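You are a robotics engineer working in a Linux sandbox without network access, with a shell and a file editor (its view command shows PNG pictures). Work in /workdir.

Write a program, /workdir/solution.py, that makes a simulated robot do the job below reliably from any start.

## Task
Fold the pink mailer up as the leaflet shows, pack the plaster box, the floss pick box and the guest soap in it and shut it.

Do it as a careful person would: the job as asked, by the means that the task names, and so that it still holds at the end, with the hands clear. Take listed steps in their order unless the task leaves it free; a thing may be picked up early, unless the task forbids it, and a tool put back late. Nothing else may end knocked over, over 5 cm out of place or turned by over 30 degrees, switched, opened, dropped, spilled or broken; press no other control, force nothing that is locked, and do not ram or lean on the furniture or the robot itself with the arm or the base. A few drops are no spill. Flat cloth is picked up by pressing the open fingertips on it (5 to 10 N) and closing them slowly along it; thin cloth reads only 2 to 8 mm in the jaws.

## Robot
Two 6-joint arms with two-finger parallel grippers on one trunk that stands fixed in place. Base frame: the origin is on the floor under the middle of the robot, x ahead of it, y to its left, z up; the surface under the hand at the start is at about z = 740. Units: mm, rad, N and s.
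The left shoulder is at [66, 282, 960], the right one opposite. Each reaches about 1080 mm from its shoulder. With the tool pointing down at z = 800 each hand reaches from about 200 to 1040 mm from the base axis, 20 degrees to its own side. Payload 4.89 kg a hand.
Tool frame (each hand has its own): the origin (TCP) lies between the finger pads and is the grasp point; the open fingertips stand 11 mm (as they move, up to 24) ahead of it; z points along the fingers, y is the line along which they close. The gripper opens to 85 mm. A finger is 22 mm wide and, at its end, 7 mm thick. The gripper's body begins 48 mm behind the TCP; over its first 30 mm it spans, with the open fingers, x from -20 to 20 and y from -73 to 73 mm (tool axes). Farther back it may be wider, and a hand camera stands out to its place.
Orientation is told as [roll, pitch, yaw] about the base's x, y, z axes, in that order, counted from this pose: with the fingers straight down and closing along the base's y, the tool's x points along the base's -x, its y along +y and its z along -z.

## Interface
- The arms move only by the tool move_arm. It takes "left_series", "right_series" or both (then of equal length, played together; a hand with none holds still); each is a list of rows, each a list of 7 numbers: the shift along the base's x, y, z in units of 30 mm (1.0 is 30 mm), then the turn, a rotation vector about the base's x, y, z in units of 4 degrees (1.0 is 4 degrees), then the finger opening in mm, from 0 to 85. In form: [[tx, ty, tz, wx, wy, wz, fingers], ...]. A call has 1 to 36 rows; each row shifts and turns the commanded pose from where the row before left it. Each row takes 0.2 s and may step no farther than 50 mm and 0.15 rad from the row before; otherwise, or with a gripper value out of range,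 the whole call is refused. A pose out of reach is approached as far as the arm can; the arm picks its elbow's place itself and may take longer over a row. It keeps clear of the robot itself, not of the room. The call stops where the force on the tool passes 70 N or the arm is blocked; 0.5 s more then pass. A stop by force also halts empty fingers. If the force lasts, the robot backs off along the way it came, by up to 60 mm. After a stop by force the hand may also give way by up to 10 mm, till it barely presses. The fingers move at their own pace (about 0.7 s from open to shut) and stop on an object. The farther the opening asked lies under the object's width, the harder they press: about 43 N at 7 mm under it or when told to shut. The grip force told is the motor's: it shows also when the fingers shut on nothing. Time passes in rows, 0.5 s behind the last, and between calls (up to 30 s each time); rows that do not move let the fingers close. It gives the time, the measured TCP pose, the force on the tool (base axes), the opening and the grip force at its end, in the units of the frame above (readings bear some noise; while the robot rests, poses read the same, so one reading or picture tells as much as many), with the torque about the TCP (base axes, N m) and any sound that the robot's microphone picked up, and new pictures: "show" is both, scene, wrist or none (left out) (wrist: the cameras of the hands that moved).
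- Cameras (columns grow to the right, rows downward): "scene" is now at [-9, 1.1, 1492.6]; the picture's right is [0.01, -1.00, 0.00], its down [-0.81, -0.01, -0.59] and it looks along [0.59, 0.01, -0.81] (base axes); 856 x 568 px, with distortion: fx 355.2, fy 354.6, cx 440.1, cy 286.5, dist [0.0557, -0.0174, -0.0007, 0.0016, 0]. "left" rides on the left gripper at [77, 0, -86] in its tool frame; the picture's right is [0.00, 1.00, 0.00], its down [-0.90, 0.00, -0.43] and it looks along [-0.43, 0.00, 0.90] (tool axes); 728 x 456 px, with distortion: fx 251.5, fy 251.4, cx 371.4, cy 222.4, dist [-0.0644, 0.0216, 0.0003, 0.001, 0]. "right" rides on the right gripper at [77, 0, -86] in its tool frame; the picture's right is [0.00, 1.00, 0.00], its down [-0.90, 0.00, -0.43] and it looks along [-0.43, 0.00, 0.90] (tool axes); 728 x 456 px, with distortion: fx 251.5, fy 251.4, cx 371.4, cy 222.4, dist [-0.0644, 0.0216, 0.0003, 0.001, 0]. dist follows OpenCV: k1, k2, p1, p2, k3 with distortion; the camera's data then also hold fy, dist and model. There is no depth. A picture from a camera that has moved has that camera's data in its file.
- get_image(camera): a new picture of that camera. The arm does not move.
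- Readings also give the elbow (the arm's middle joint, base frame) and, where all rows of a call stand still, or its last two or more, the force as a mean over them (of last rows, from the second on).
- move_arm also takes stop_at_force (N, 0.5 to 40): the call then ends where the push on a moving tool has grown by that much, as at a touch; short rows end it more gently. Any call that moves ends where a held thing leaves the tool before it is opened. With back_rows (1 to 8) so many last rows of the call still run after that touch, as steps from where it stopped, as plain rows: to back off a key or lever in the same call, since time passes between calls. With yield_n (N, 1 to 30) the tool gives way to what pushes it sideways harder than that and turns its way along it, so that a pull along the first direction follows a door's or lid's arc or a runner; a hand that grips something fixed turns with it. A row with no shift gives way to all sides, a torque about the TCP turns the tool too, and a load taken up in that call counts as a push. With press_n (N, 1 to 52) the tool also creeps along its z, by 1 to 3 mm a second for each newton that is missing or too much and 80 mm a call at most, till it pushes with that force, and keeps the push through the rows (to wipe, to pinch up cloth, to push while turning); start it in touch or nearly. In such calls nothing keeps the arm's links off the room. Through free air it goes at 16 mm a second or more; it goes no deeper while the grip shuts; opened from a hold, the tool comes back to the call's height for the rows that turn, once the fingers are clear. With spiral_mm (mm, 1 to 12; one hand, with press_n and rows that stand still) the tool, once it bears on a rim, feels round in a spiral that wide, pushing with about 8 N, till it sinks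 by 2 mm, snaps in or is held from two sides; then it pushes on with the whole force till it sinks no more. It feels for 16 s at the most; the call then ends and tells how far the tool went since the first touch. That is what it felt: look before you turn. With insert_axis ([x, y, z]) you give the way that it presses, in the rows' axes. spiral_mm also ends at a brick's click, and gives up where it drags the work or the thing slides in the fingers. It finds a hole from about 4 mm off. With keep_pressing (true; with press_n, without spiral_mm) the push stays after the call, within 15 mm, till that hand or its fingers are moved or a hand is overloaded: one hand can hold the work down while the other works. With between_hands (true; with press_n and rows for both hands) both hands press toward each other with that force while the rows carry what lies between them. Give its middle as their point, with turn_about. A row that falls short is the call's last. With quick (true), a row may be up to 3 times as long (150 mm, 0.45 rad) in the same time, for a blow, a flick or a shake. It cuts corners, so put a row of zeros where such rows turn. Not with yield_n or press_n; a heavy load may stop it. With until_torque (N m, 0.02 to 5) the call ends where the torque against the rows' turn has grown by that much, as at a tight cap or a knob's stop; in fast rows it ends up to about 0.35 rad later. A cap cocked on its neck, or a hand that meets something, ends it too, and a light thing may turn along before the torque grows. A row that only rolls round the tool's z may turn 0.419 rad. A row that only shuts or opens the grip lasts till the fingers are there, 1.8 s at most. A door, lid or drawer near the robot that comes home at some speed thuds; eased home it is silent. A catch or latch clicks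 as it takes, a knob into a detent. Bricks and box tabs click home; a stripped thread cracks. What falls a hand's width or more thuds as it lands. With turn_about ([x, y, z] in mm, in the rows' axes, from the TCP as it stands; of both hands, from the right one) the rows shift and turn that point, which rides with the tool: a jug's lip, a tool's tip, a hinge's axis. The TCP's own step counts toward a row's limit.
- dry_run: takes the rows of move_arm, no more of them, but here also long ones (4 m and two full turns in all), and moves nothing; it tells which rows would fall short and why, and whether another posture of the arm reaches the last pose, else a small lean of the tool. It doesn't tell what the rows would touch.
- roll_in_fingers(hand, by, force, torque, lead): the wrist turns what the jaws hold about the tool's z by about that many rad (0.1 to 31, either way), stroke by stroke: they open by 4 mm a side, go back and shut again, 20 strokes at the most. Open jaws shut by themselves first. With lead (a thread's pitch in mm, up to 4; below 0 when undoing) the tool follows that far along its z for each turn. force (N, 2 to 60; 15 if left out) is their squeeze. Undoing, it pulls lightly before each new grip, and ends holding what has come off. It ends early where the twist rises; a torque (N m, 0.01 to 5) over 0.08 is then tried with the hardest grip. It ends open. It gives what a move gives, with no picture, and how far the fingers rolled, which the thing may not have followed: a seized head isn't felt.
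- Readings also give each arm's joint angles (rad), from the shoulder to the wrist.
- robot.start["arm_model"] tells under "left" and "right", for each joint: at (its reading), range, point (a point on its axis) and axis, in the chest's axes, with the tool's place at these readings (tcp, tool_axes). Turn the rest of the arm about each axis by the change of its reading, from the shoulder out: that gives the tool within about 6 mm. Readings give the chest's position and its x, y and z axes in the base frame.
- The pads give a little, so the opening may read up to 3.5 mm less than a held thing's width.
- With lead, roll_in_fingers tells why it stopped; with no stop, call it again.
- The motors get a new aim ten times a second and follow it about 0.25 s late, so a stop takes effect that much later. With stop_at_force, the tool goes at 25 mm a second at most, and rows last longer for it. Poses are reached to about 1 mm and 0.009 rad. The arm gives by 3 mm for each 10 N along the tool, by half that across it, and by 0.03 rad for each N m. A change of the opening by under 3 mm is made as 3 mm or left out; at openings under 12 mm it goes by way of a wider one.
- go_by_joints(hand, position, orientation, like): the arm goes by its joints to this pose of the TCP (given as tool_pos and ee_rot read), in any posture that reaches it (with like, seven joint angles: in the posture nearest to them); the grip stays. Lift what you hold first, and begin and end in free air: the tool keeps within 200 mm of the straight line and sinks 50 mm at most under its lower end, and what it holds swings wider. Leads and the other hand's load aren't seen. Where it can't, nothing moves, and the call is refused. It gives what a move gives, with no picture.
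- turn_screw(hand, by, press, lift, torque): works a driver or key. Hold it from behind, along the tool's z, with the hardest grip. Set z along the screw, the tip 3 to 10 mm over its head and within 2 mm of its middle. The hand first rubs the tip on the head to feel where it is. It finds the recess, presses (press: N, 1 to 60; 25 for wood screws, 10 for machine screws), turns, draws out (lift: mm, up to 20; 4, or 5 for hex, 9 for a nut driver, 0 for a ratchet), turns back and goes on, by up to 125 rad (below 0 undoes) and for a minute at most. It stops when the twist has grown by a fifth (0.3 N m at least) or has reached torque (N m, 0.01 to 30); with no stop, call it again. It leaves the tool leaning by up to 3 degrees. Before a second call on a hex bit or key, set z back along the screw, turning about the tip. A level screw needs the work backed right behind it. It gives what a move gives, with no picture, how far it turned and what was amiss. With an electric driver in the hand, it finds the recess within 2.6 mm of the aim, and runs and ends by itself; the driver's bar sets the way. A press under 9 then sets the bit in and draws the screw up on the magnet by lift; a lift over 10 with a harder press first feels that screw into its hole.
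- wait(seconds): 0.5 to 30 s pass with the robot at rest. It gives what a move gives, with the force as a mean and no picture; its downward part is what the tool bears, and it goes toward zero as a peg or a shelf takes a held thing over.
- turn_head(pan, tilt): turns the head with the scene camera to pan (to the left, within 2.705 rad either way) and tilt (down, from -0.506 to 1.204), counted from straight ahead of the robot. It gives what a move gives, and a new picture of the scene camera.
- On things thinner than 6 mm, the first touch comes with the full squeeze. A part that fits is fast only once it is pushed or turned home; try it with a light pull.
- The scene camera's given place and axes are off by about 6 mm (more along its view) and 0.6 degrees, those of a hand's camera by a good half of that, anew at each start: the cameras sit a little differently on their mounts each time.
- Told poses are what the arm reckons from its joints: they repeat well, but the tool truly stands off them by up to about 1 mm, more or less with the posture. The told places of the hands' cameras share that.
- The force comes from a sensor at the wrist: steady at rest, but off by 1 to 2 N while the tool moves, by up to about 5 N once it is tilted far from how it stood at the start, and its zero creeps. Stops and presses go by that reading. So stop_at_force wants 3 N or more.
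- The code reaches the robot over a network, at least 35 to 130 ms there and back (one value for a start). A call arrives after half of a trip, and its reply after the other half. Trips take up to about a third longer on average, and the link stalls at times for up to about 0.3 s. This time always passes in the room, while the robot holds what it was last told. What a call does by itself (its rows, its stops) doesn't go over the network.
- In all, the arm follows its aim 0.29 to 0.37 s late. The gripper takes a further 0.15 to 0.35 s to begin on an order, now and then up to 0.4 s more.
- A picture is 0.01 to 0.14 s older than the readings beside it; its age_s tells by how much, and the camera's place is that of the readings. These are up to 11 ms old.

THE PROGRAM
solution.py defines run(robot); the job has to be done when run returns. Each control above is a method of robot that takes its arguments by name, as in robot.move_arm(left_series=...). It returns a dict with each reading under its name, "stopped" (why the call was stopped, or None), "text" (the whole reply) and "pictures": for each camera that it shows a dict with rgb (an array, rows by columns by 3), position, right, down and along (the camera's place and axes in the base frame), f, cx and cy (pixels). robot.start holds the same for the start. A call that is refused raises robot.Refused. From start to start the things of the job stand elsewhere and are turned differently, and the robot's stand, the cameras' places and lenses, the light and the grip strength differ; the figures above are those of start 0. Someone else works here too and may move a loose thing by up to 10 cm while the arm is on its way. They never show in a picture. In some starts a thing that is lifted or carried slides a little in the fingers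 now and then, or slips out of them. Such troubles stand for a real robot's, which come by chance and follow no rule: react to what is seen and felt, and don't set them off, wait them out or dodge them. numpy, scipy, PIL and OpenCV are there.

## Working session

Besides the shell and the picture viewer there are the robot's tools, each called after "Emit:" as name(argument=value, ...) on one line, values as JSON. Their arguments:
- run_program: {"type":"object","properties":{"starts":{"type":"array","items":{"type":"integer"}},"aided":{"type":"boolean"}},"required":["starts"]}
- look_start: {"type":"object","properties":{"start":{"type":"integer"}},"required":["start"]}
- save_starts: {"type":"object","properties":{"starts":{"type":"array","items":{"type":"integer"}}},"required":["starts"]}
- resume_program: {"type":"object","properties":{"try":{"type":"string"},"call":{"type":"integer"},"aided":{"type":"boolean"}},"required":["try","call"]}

Start 0 reads:
clock: 0.0
left_tool_pos: [546.3, 305.6, 1068.5]
left_ee_rot: [0.0, 0.0, 0.0]
left_force: [0.0, 0.0, 0.0]
left_wrist_torque: [0.0, 0.0, 0.0]
left_opening: 85.1
left_finger_force: 0.0
left_joint angles: [-0.04, -0.009, 0.0, 1.772, 1.763, 1.571, -0.04]
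left_elbow: [57.1, 413.0, 1385.0]
right_tool_pos: [566.6, -224.8, 981.3]
right_ee_rot: [0.0, -0.002, 0.0]
right_force: [0.0, 0.0, 0.0]
right_wrist_torque: [0.0, 0.0, 0.0]
right_opening: 85.1
right_finger_force: 0.0
right_joint angles: [0.119, 0.157, 0.0, 1.826, 1.983, 1.571, 0.117]
right_elbow: [124.8, -404.9, 1380.0]
chest position: [0.1, 0.1, 959.9]
chest axes: [[1.0, 0.0, 0.0], [0.0, 1.0, 0.0], [0.0, 0.0, 1.0]]
head pan, tilt: [0.014, 0.935]
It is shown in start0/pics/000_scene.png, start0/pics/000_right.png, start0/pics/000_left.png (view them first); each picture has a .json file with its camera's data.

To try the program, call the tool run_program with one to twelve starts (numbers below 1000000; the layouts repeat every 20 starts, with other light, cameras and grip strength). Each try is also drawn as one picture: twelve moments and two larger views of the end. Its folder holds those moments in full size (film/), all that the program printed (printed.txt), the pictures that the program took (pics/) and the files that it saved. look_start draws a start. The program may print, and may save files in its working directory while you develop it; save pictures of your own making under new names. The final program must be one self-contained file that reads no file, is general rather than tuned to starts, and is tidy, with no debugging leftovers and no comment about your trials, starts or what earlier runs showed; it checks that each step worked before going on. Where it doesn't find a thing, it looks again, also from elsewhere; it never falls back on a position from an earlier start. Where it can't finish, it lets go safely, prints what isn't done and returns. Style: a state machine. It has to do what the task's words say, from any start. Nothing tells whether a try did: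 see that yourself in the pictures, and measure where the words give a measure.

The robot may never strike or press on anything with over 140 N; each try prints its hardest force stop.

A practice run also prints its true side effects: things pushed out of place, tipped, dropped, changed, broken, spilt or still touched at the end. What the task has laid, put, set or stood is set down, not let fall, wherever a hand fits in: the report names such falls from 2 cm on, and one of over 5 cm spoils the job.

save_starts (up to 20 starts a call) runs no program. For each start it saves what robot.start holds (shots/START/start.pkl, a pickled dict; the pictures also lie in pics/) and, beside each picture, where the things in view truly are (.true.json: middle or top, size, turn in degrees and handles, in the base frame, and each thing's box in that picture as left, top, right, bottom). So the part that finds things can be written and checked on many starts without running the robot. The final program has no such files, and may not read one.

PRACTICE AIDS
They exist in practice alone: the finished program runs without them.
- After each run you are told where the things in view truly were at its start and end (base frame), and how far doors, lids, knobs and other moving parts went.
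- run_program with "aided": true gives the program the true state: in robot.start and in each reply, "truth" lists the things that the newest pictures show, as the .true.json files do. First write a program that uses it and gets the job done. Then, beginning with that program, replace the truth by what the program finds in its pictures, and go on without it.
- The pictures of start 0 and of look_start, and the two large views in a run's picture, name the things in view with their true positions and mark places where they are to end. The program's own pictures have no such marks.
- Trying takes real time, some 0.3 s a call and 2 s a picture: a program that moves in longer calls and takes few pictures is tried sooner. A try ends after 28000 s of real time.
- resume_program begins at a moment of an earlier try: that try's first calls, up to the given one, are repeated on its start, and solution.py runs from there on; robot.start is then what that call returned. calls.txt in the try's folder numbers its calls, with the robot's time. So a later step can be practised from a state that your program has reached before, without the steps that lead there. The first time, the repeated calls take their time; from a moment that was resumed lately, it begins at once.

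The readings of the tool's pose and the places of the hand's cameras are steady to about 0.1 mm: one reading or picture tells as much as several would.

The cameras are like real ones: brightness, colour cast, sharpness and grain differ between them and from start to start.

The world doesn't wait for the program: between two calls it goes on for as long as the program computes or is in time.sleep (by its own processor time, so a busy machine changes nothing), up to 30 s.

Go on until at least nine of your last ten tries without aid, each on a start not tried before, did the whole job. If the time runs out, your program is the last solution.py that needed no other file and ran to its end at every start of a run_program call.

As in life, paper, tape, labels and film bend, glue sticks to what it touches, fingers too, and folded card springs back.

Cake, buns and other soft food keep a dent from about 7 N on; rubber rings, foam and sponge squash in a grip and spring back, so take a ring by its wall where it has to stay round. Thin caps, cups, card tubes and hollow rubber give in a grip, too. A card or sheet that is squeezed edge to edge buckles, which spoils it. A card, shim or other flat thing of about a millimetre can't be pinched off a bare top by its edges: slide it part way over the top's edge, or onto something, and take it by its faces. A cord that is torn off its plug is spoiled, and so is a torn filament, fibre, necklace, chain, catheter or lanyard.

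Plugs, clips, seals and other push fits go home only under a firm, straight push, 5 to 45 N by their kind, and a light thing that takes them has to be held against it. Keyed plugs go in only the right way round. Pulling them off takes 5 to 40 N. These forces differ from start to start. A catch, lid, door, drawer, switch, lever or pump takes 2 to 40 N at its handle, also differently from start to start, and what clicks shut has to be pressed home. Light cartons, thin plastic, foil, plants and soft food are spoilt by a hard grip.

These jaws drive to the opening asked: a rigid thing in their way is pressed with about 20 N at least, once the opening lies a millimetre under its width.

```bash
cd /workdir; ls -laR . | head -50; cat start0/pics/*.json; nproc; free -g; python3 -c "import cv2, numpy, scipy; print(cv2.__version__, numpy.__version__, scipy.__version__)"
```

```text
.:
total 16
drwxr-xr-x  4 agent agent 4096 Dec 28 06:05 .
drwxr-xr-x 22 root  root  4096 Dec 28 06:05 ..
drwxr-xr-x  2 agent agent 4096 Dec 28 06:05 pics
drwxr-xr-x  3 agent agent 4096 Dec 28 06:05 start0

./pics:
total 8
drwxr-xr-x 2 agent agent 4096 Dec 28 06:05 .
drwxr-xr-x 4 agent agent 4096 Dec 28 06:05 ..

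./start0:
total 12
drwxr-xr-x 3 agent agent 4096 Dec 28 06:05 .
drwxr-xr-x 4 agent agent 4096 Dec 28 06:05 ..
drwxr-xr-x 2 agent agent 4096 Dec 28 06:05 pics

./start0/pics:
total 1424
drwxr-xr-x 2 agent agent   4096 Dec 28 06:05 .
drwxr-xr-x 3 agent agent   4096 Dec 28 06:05 ..
-rw-r--r-- 1 agent agent    272 Jan  1  1970 000_left.json
-rw-r--r-- 1 agent agent 430799 Jan  1  1970 000_left.png
-rw-r--r-- 1 agent agent    272 Jan  1  1970 000_right.json
-rw-r--r-- 1 agent agent 420645 Jan  1  1970 000_right.png
-rw-r--r-- 1 agent agent    269 Jan  1  1970 000_scene.json
-rw-r--r-- 1 agent agent 580871 Jan  1  1970 000_scene.png
{"position": [469.1, 305.7, 1155.6], "right": [-0.0013, 1.0, -0.0007], "down": [0.9027, 0.0015, 0.4302], "along": [0.4302, -0.0001, -0.9027], "f": 251.5, "cx": 371.4, "cy": 222.4, "fy": 251.4, "dist": [-0.0644, 0.0216, 0.0003, 0.001, 0], "model": "radial", "age_s": 0.119}{"position": [489.9, -224.4, 1066.7], "right": [-0.0018, 1.0, -0.0003], "down": [0.9022, 0.0017, 0.4312], "along": [0.4312, 0.0005, -0.9022], "f": 251.5, "cx": 371.4, "cy": 222.4, "fy": 251.4, "dist": [-0.0644, 0.0216, 0.0003, 0.001, 0], "model": "radial", "age_s": 0.127}{"position": [-9.0, 1.1, 1492.6], "right": [0.0134, -0.9999, 0.0], "down": [-0.8051, -0.0108, -0.593], "along": [0.593, 0.0079, -0.8052], "f": 355.2, "cx": 440.1, "cy": 286.5, "fy": 354.6, "dist": [0.0557, -0.0174, -0.0007, 0.0016, 0], "model": "radial", "age_s": 0.12}2
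               total        used        free      shared  buff/cache   available
Mem:               3           0           3           0           0           3
Swap:              0           0           0
4.12.0 2.3.5 1.16.1
```

View /workdir/start0/pics/000_scene.png

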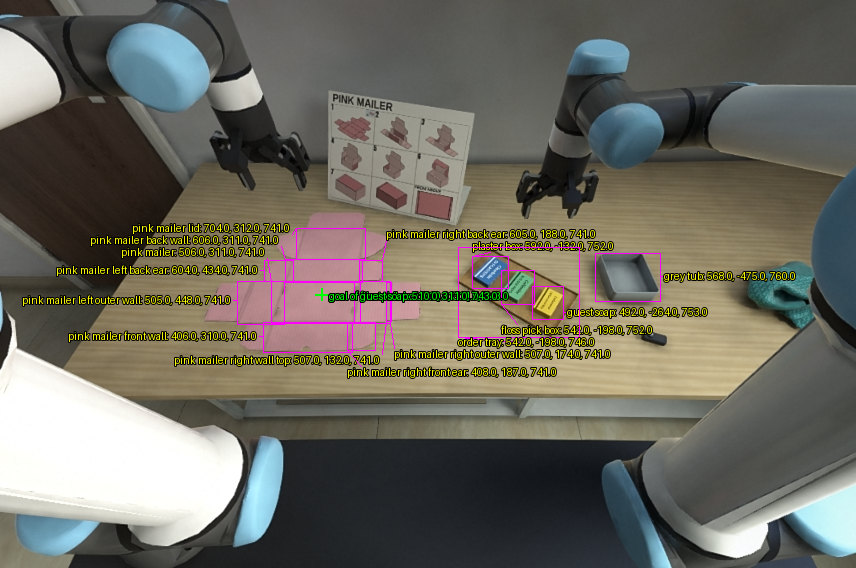

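View /workdir/start0/pics/000_right.png

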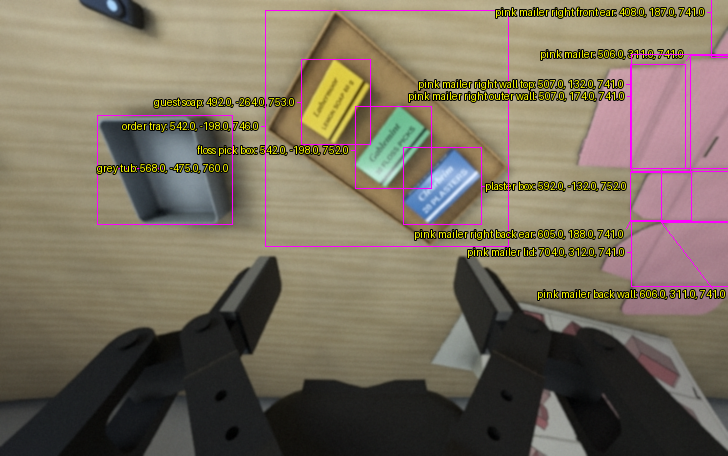

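View /workdir/start0/pics/000_left.png

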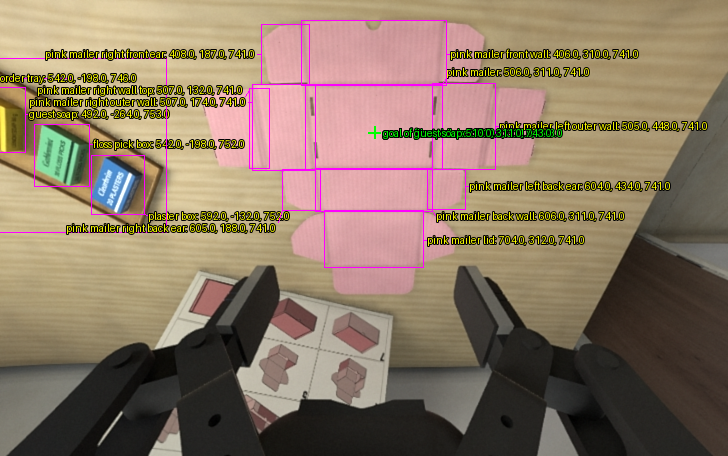

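Emit:
save_starts(starts=[0,1,2,3,4,5,6,7,8,9,10,11,12,13,14,15,16,17,18,19])

```text
shots/0: start.pkl, pics/000_scene.true.json, pics/000_right.true.json, pics/000_left.true.json
shots/1: start.pkl, pics/000_scene.true.json, pics/000_right.true.json, pics/000_left.true.json
shots/2: start.pkl, pics/000_scene.true.json, pics/000_right.true.json, pics/000_left.true.json
shots/3: start.pkl, pics/000_scene.true.json, pics/000_right.true.json, pics/000_left.true.json
shots/4: start.pkl, pics/000_scene.true.json, pics/000_right.true.json, pics/000_left.true.json
shots/5: start.pkl, pics/000_scene.true.json, pics/000_right.true.json, pics/000_left.true.json
shots/6: start.pkl, pics/000_scene.true.json, pics/000_right.true.json, pics/000_left.true.json
shots/7: start.pkl, pics/000_scene.true.json, pics/000_right.true.json, pics/000_left.true.json
shots/8: start.pkl, pics/000_scene.true.json, pics/000_right.true.json, pics/000_left.true.json
shots/9: start.pkl, pics/000_scene.true.json, pics/000_right.true.json, pics/000_left.true.json
shots/10: start.pkl, pics/000_scene.true.json, pics/000_right.true.json, pics/000_left.true.json
shots/11: start.pkl, pics/000_scene.true.json, pics/000_right.true.json, pics/000_left.true.json
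shots/12: start.pkl, pics/000_scene.true.json, pics/000_right.true.json, pics/000_left.true.json
shots/13: start.pkl, pics/000_scene.true.json, pics/000_right.true.json, pics/000_left.true.json
shots/14: start.pkl, pics/000_scene.true.json, pics/000_right.true.json, pics/000_left.true.json
shots/15: start.pkl, pics/000_scene.true.json, pics/000_right.true.json, pics/000_left.true.json
shots/16: start.pkl, pics/000_scene.true.json, pics/000_right.true.json, pics/000_left.true.json
shots/17: start.pkl, pics/000_scene.true.json, pics/000_right.true.json, pics/000_left.true.json
shots/18: start.pkl, pics/000_scene.true.json, pics/000_right.true.json, pics/000_left.true.json
shots/19: start.pkl, pics/000_scene.true.json, pics/000_right.true.json, pics/000_left.true.json
```

```bash
cd /workdir; ls -R shots/0; cat shots/0/pics/000_scene.true.json; echo; cat shots/0/pics/000_left.true.json; echo; python3 -c "
import pickle
s=pickle.load(open('shots/0/start.pkl','rb'))
for k,v in s.items():
    if k=='pictures':
        for c,p in v.items(): print(c,{a:(b if a!='rgb' else b.shape) for a,b in p.items()})
    else: print(k,':',v)
"
```

```text
shots/0:
pics
start.pkl

shots/0/pics:
000_left.json
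000_left.png
000_left.true.json
000_right.json
000_right.png
000_right.true.json
000_scene.json
000_scene.png
000_scene.true.json
{"time_s": 0.0, "things": [{"name": "pink mailer", "centre": [506.0, 311.0, 741.0], "size": [196.0, 123.0, 3.0], "yaw": -90.0, "tilt": 0, "foot_top_z": [740.0, 743.0], "box": [271, 281, 360, 323]}, {"name": "plaster box", "centre": [592.0, -132.0, 752.0], "size": [90.0, 50.0, 17.0], "yaw": 140.0, "tilt": 0, "foot_top_z": [744.0, 761.0], "box": [472, 256, 508, 288]}, {"name": "pink mailer inside", "top": [510.0, 311.0, 743.0], "size": [152.0, 96.0], "yaw": -90.0}, {"name": "floss pick box", "centre": [542.0, -198.0, 752.0], "size": [85.0, 48.0, 17.0], "yaw": 143.0, "tilt": 0, "foot_top_z": [744.0, 761.0], "box": [501, 270, 534, 304]}, {"name": "guest soap", "centre": [492.0, -264.0, 753.0], "size": [75.0, 46.0, 18.0], "yaw": 146.0, "tilt": 0, "foot_top_z": [744.0, 762.0], "box": [532, 286, 563, 319]}, {"name": "order tray", "centre": [542.0, -198.0, 746.0], "size": [150.0, 270.0, 12.0], "yaw": 143.0, "tilt": 0, "foot_top_z": [740.0, 752.0], "box": [458, 247, 579, 337]}, {"name": "pink mailer back wall", "centre": [606.0, 311.0, 741.0], "moves": "turns", "axis": [0.01, -1.0, 0.0], "pivot": [567.0, 311.0, 741.0], "now": -0.0, "shut_open": [90.0, 0.0], "box": [285, 259, 362, 282]}, {"name": "grey tub", "centre": [568.0, -475.0, 760.0], "size": [110.0, 130.0, 40.0], "yaw": -90.0, "tilt": 0, "foot_top_z": [740.0, 780.0], "box": [595, 253, 660, 301]}, {"name": "pink mailer right back ear", "centre": [605.0, 188.0, 741.0], "handles": [[601.0, 167.0, 741.0]], "moves": "turns", "axis": [-1.0, -0.01, 0.0], "pivot": [607.0, 216.0, 741.0], "now": 0.0, "shut_open": [90.0, 0.0], "box": [359, 260, 382, 281]}, {"name": "pink mailer right outer wall", "centre":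 [507.0, 174.0, 741.0], "moves": "turns", "axis": [-1.0, -0.01, 0.0], "pivot": [506.0, 212.0, 741.0], "now": -0.0, "shut_open": [90.0, 0.0], "box": [354, 281, 390, 323]}, {"name": "pink mailer front wall", "centre": [406.0, 310.0, 741.0], "moves": "turns", "axis": [-0.01, 1.0, 0.0], "pivot": [444.0, 310.0, 741.0], "now": 0.0, "shut_open": [90.0, 0.0], "box": [263, 322, 352, 352]}, {"name": "pink mailer left back ear", "centre": [604.0, 434.0, 741.0], "handles": [[600.0, 456.0, 741.0]], "moves": "turns", "axis": [1.0, 0.01, 0.0], "pivot": [606.0, 406.0, 741.0], "now": 0.0, "shut_open": [90.0, 0.0], "box": [264, 260, 293, 281]}, {"name": "pink mailer left outer wall", "centre": [505.0, 448.0, 741.0], "moves": "turns", "axis": [1.0, 0.01, 0.0], "pivot": [505.0, 409.0, 741.0], "now": 0.0, "shut_open": [90.0, 0.0], "box": [237, 281, 284, 324]}, {"name": "pink mailer lid", "centre": [704.0, 312.0, 741.0], "moves": "turns", "axis": [0.01, -1.0, 0.0], "pivot": [644.0, 311.0, 741.0], "now": 0.0, "shut_open": [90.0, 0.0], "box": [296, 228, 365, 259]}, {"name": "pink mailer right wall top", "centre": [507.0, 132.0, 741.0], "moves": "turns", "axis": [-1.0, -0.01, 0.0], "pivot": [507.0, 135.0, 741.0], "now": 0.0, "shut_open": [90.0, 0.0], "box": [386, 282, 391, 321]}, {"name": "pink mailer right front ear", "centre": [408.0, 187.0, 741.0], "handles": [[412.0, 166.0, 741.0]], "moves": "turns", "axis": [-1.0, -0.01, 0.0], "pivot": [406.0, 215.0, 741.0], "now": -0.0, "shut_open": [90.0, 0.0], "box": [347, 322, 375, 350]}]}
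{"time_s": 0.0, "things": [{"name": "pink mailer", "centre": [506.0, 311.0, 741.0], "size": [196.0, 123.0, 3.0], "yaw": -90.0, "tilt": 0, "foot_top_z": [740.0, 743.0], "box": [305, 84, 442, 169]}, {"name": "plaster box", "centre": [592.0, -132.0, 752.0], "size": [90.0, 50.0, 17.0], "yaw": 140.0, "tilt": 0, "foot_top_z": [744.0, 761.0], "box": [91, 155, 144, 214]}, {"name": "pink mailer inside", "top": [510.0, 311.0, 743.0], "size": [152.0, 96.0], "yaw": -90.0}, {"name": "floss pick box", "centre": [542.0, -198.0, 752.0], "size": [85.0, 48.0, 17.0], "yaw": 143.0, "tilt": 0, "foot_top_z": [744.0, 761.0], "box": [34, 124, 89, 186]}, {"name": "guest soap", "centre": [492.0, -264.0, 753.0], "size": [75.0, 46.0, 18.0], "yaw": 146.0, "tilt": 0, "foot_top_z": [744.0, 762.0], "box": [-21, 87, 25, 152]}, {"name": "order tray", "centre": [542.0, -198.0, 746.0], "size": [150.0, 270.0, 12.0], "yaw": 143.0, "tilt": 0, "foot_top_z": [740.0, 752.0], "box": [-24, 58, 166, 232]}, {"name": "pink mailer back wall", "centre": [606.0, 311.0, 741.0], "moves": "turns", "axis": [0.01, -1.0, 0.0], "pivot": [567.0, 311.0, 741.0], "now": -0.0, "shut_open": [90.0, 0.0], "box": [315, 168, 432, 211]}, {"name": "grey tub", "centre": [568.0, -475.0, 760.0], "size": [110.0, 130.0, 40.0], "yaw": -90.0, "tilt": 0, "foot_top_z": [740.0, 780.0]}, {"name": "pink mailer right back ear", "centre": [605.0, 188.0, 741.0], "handles": [[601.0, 167.0, 741.0]], "moves": "turns", "axis": [-1.0, -0.01, 0.0], "pivot": [607.0, 216.0, 741.0], "now": 0.0, "shut_open": [90.0, 0.0], "box": [282, 169, 320, 210]}, {"name": "pink mailer right outer wall", "centre": [507.0, 174.0, 741.0], "moves": "turns", "axis": [-1.0, -0.01, 0.0], "pivot": [506.0, 212.0, 741.0], "now": -0.0, "shut_open": [90.0, 0.0], "box": [252, 84, 315, 170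]}, {"name": "pink mailer front wall", "centre": [406.0, 310.0, 741.0], "moves": "turns", "axis": [-0.01, 1.0, 0.0], "pivot": [444.0, 310.0, 741.0], "now": 0.0, "shut_open": [90.0, 0.0], "box": [301, 20, 446, 85]}, {"name": "pink mailer left back ear", "centre": [604.0, 434.0, 741.0], "handles": [[600.0, 456.0, 741.0]], "moves": "turns", "axis": [1.0, 0.01, 0.0], "pivot": [606.0, 406.0, 741.0], "now": 0.0, "shut_open": [90.0, 0.0], "box": [427, 169, 465, 209]}, {"name": "pink mailer left outer wall", "centre": [505.0, 448.0, 741.0], "moves": "turns", "axis": [1.0, 0.01, 0.0], "pivot": [505.0, 409.0, 741.0], "now": 0.0, "shut_open": [90.0, 0.0], "box": [432, 83, 495, 169]}, {"name": "pink mailer lid", "centre": [704.0, 312.0, 741.0], "moves": "turns", "axis": [0.01, -1.0, 0.0], "pivot": [644.0, 311.0, 741.0], "now": 0.0, "shut_open": [90.0, 0.0], "box": [324, 210, 423, 267]}, {"name": "pink mailer right wall top", "centre": [507.0, 132.0, 741.0], "moves": "turns", "axis": [-1.0, -0.01, 0.0], "pivot": [507.0, 135.0, 741.0], "now": 0.0, "shut_open": [90.0, 0.0], "box": [249, 88, 269, 168]}, {"name": "pink mailer right front ear", "centre": [408.0, 187.0, 741.0], "handles": [[412.0, 166.0, 741.0]], "moves": "turns", "axis": [-1.0, -0.01, 0.0], "pivot": [406.0, 215.0, 741.0], "now": -0.0, "shut_open": [90.0, 0.0], "box": [261, 24, 309, 84]}]}
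stopped : None
text : clock: 0.0
left_tool_pos: [546.3, 305.6, 1068.5]
left_ee_rot: [0.0, 0.0, 0.0]
left_force: [0.0, 0.0, 0.0]
left_wrist_torque: [0.0, 0.0, 0.0]
left_opening: 85.1
left_finger_force: 0.0
left_joint angles: [-0.04, -0.009, 0.0, 1.772, 1.763, 1.571, -0.04]
left_elbow: [57.1, 413.0, 1385.0]
right_tool_pos: [566.6, -224.8, 981.3]
right_ee_rot: [0.0, -0.002, 0.0]
right_force: [0.0, 0.0, 0.0]
right_wrist_torque: [0.0, 0.0, 0.0]
right_opening: 85.1
right_finger_force: 0.0
right_joint angles: [0.119, 0.157, 0.0, 1.826, 1.983, 1.571, 0.117]
right_elbow: [124.8, -404.9, 1380.0]
chest position: [0.1, 0.1, 959.9]
chest axes: [[1.0, 0.0, 0.0], [0.0, 1.0, 0.0], [0.0, 0.0, 1.0]]
head pan, tilt: [0.014, 0.935]
clock : 0.0
left_tool_pos : [546.3, 305.6, 1068.5]
left_ee_rot : [0.0, 0.0, 0.0]
left_force : [0.0, 0.0, 0.0]
left_wrist_torque : [0.0, 0.0, 0.0]
left_opening : 85.1
left_finger_force : 0.0
left_joint angles : [-0.04, -0.009, 0.0, 1.772, 1.763, 1.571, -0.04]
left_elbow : [57.1, 413.0, 1385.0]
right_tool_pos : [566.6, -224.8, 981.3]
right_ee_rot : [0.0, -0.002, 0.0]
right_force : [0.0, 0.0, 0.0]
right_wrist_torque : [0.0, 0.0, 0.0]
right_opening : 85.1
right_finger_force : 0.0
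right_joint angles : [0.119, 0.157, 0.0, 1.826, 1.983, 1.571, 0.117]
right_elbow : [124.8, -404.9, 1380.0]
chest position : [0.1, 0.1, 959.9]
chest axes : [[1.0, 0.0, 0.0], [0.0, 1.0, 0.0], [0.0, 0.0, 1.0]]
head pan, tilt : [0.014, 0.935]
scene {'position': array([-9.0000e+00,  1.1000e+00,  1.4926e+03]), 'right': array([ 0.0134, -0.9999,  0.    ]), 'down': array([-0.8051, -0.0108, -0.593 ]), 'along': array([ 0.593 ,  0.0079, -0.8052]), 'f': 355.2, 'cx': 440.1, 'cy': 286.5, 'fy': 354.6, 'dist': array([ 0.0557, -0.0174, -0.0007,  0.0016,  0.    ]), 'model': 'radial', 'age_s': 0.12, 'rgb': (568, 856, 3)}
right {'position': array([ 489.9, -224.4, 1066.7]), 'right': array([-1.8e-03,  1.0e+00, -3.0e-04]), 'down': array([0.9022, 0.0017, 0.4312]), 'along': array([ 4.312e-01,  5.000e-04, -9.022e-01]), 'f': 251.5, 'cx': 371.4, 'cy': 222.4, 'fy': 251.4, 'dist': array([-0.0644,  0.0216,  0.0003,  0.001 ,  0.    ]), 'model': 'radial', 'age_s': 0.127, 'rgb': (456, 728, 3)}
left {'position': array([ 469.1,  305.7, 1155.6]), 'right': array([-1.3e-03,  1.0e+00, -7.0e-04]), 'down': array([0.9027, 0.0015, 0.4302]), 'along': array([ 4.302e-01, -1.000e-04, -9.027e-01]), 'f': 251.5, 'cx': 371.4, 'cy': 222.4, 'fy': 251.4, 'dist': array([-0.0644,  0.0216,  0.0003,  0.001 ,  0.    ]), 'model': 'radial', 'age_s': 0.119, 'rgb': (456, 728, 3)}
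arm_model : {'left': {'at': [-0.04014, -0.00855, 0.0, 1.77081, 1.76243, 1.57097, -0.04014], 'range': [[-2.96706, 2.96706], [-1.65806, 1.95477], [0.0, 0.0], [0.03491, 2.86234], [-1.15192, 4.76475], [-2.96706, 2.96706], [-3.05433, 3.05433]], 'point': [[60.0, 420.0, 0.0], [65.6, 282.1, 0.0], [65.6, 282.1, 0.0], [56.6, 412.9, 425.0], [441.1, 428.3, 350.4], [446.3, 301.4, 350.4], [546.2, 305.5, 250.4]], 'axis': [[0.0, 0.0, -1.0], [-0.0402, 0.9992, 0.0], [0.0, 0.0, 0.0], [-0.0402, 0.9992, 0.0], [0.0402, -0.9992, 0.0], [0.9992, 0.0402, 0.0002], [-0.0002, -0.0002, 1.0]], 'slides': [False, False, False, False, False, False, False], 'tcp': [546.2, 305.5, 108.4], 'tool_axes': [[-1.0, -0.0001, -0.0002], [-0.0001, 1.0, 0.0002], [0.0002, 0.0002, -1.0]]}, 'right': {'at': [0.11851, 0.15673, 0.0, 1.82474, 1.98304, 1.57027, 0.11764], 'range': [[-2.96706, 2.96706], [-1.65806, 1.95477], [0.0, 0.0], [0.03491, 2.86234], [-1.15192, 4.76475], [-2.96706, 2.96706], [-3.05433, 3.05433]], 'point': [[60.0, -420.0, 0.0], [43.7, -283.0, 0.0], [43.7, -283.0, 0.0], [125.1, -405.2, 419.8], [481.9, -362.8, 263.2], [466.9, -236.6, 263.2], [566.4, -224.8, 163.4]], 'axis': [[0.0, 0.0, 1.0], [-0.1181, 0.993, 0.0], [0.0, 0.0, 0.0], [-0.1181, 0.993, 0.0], [0.1181, -0.993, 0.0], [-0.993, -0.1181, -0.0014], [0.0013, 0.0006, -1.0]], 'slides': [False, False, False, False, False, False, False], 'tcp': [566.6, -224.7, 21.3], 'tool_axes': [[-1.0, -0.0008, -0.0013], [-0.0008, 1.0, 0.0006], [0.0013, 0.0006, -1.0]]}}
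```

```bash
cd /workdir; python3 -c "
from PIL import Image
import numpy as np
for part in range(2):
  W=Image.new('RGB',(660*3,330*4))
  for i in range(10):
    im=Image.open(f'shots/{i+10*part}/pics/000_scene.png').crop((100,80,760,410))
    W.paste(im,((i%3)*660,(i//3)*330))
  W.save(f'/tmp/m{part}.png')
"
```

```text
(no output)
```

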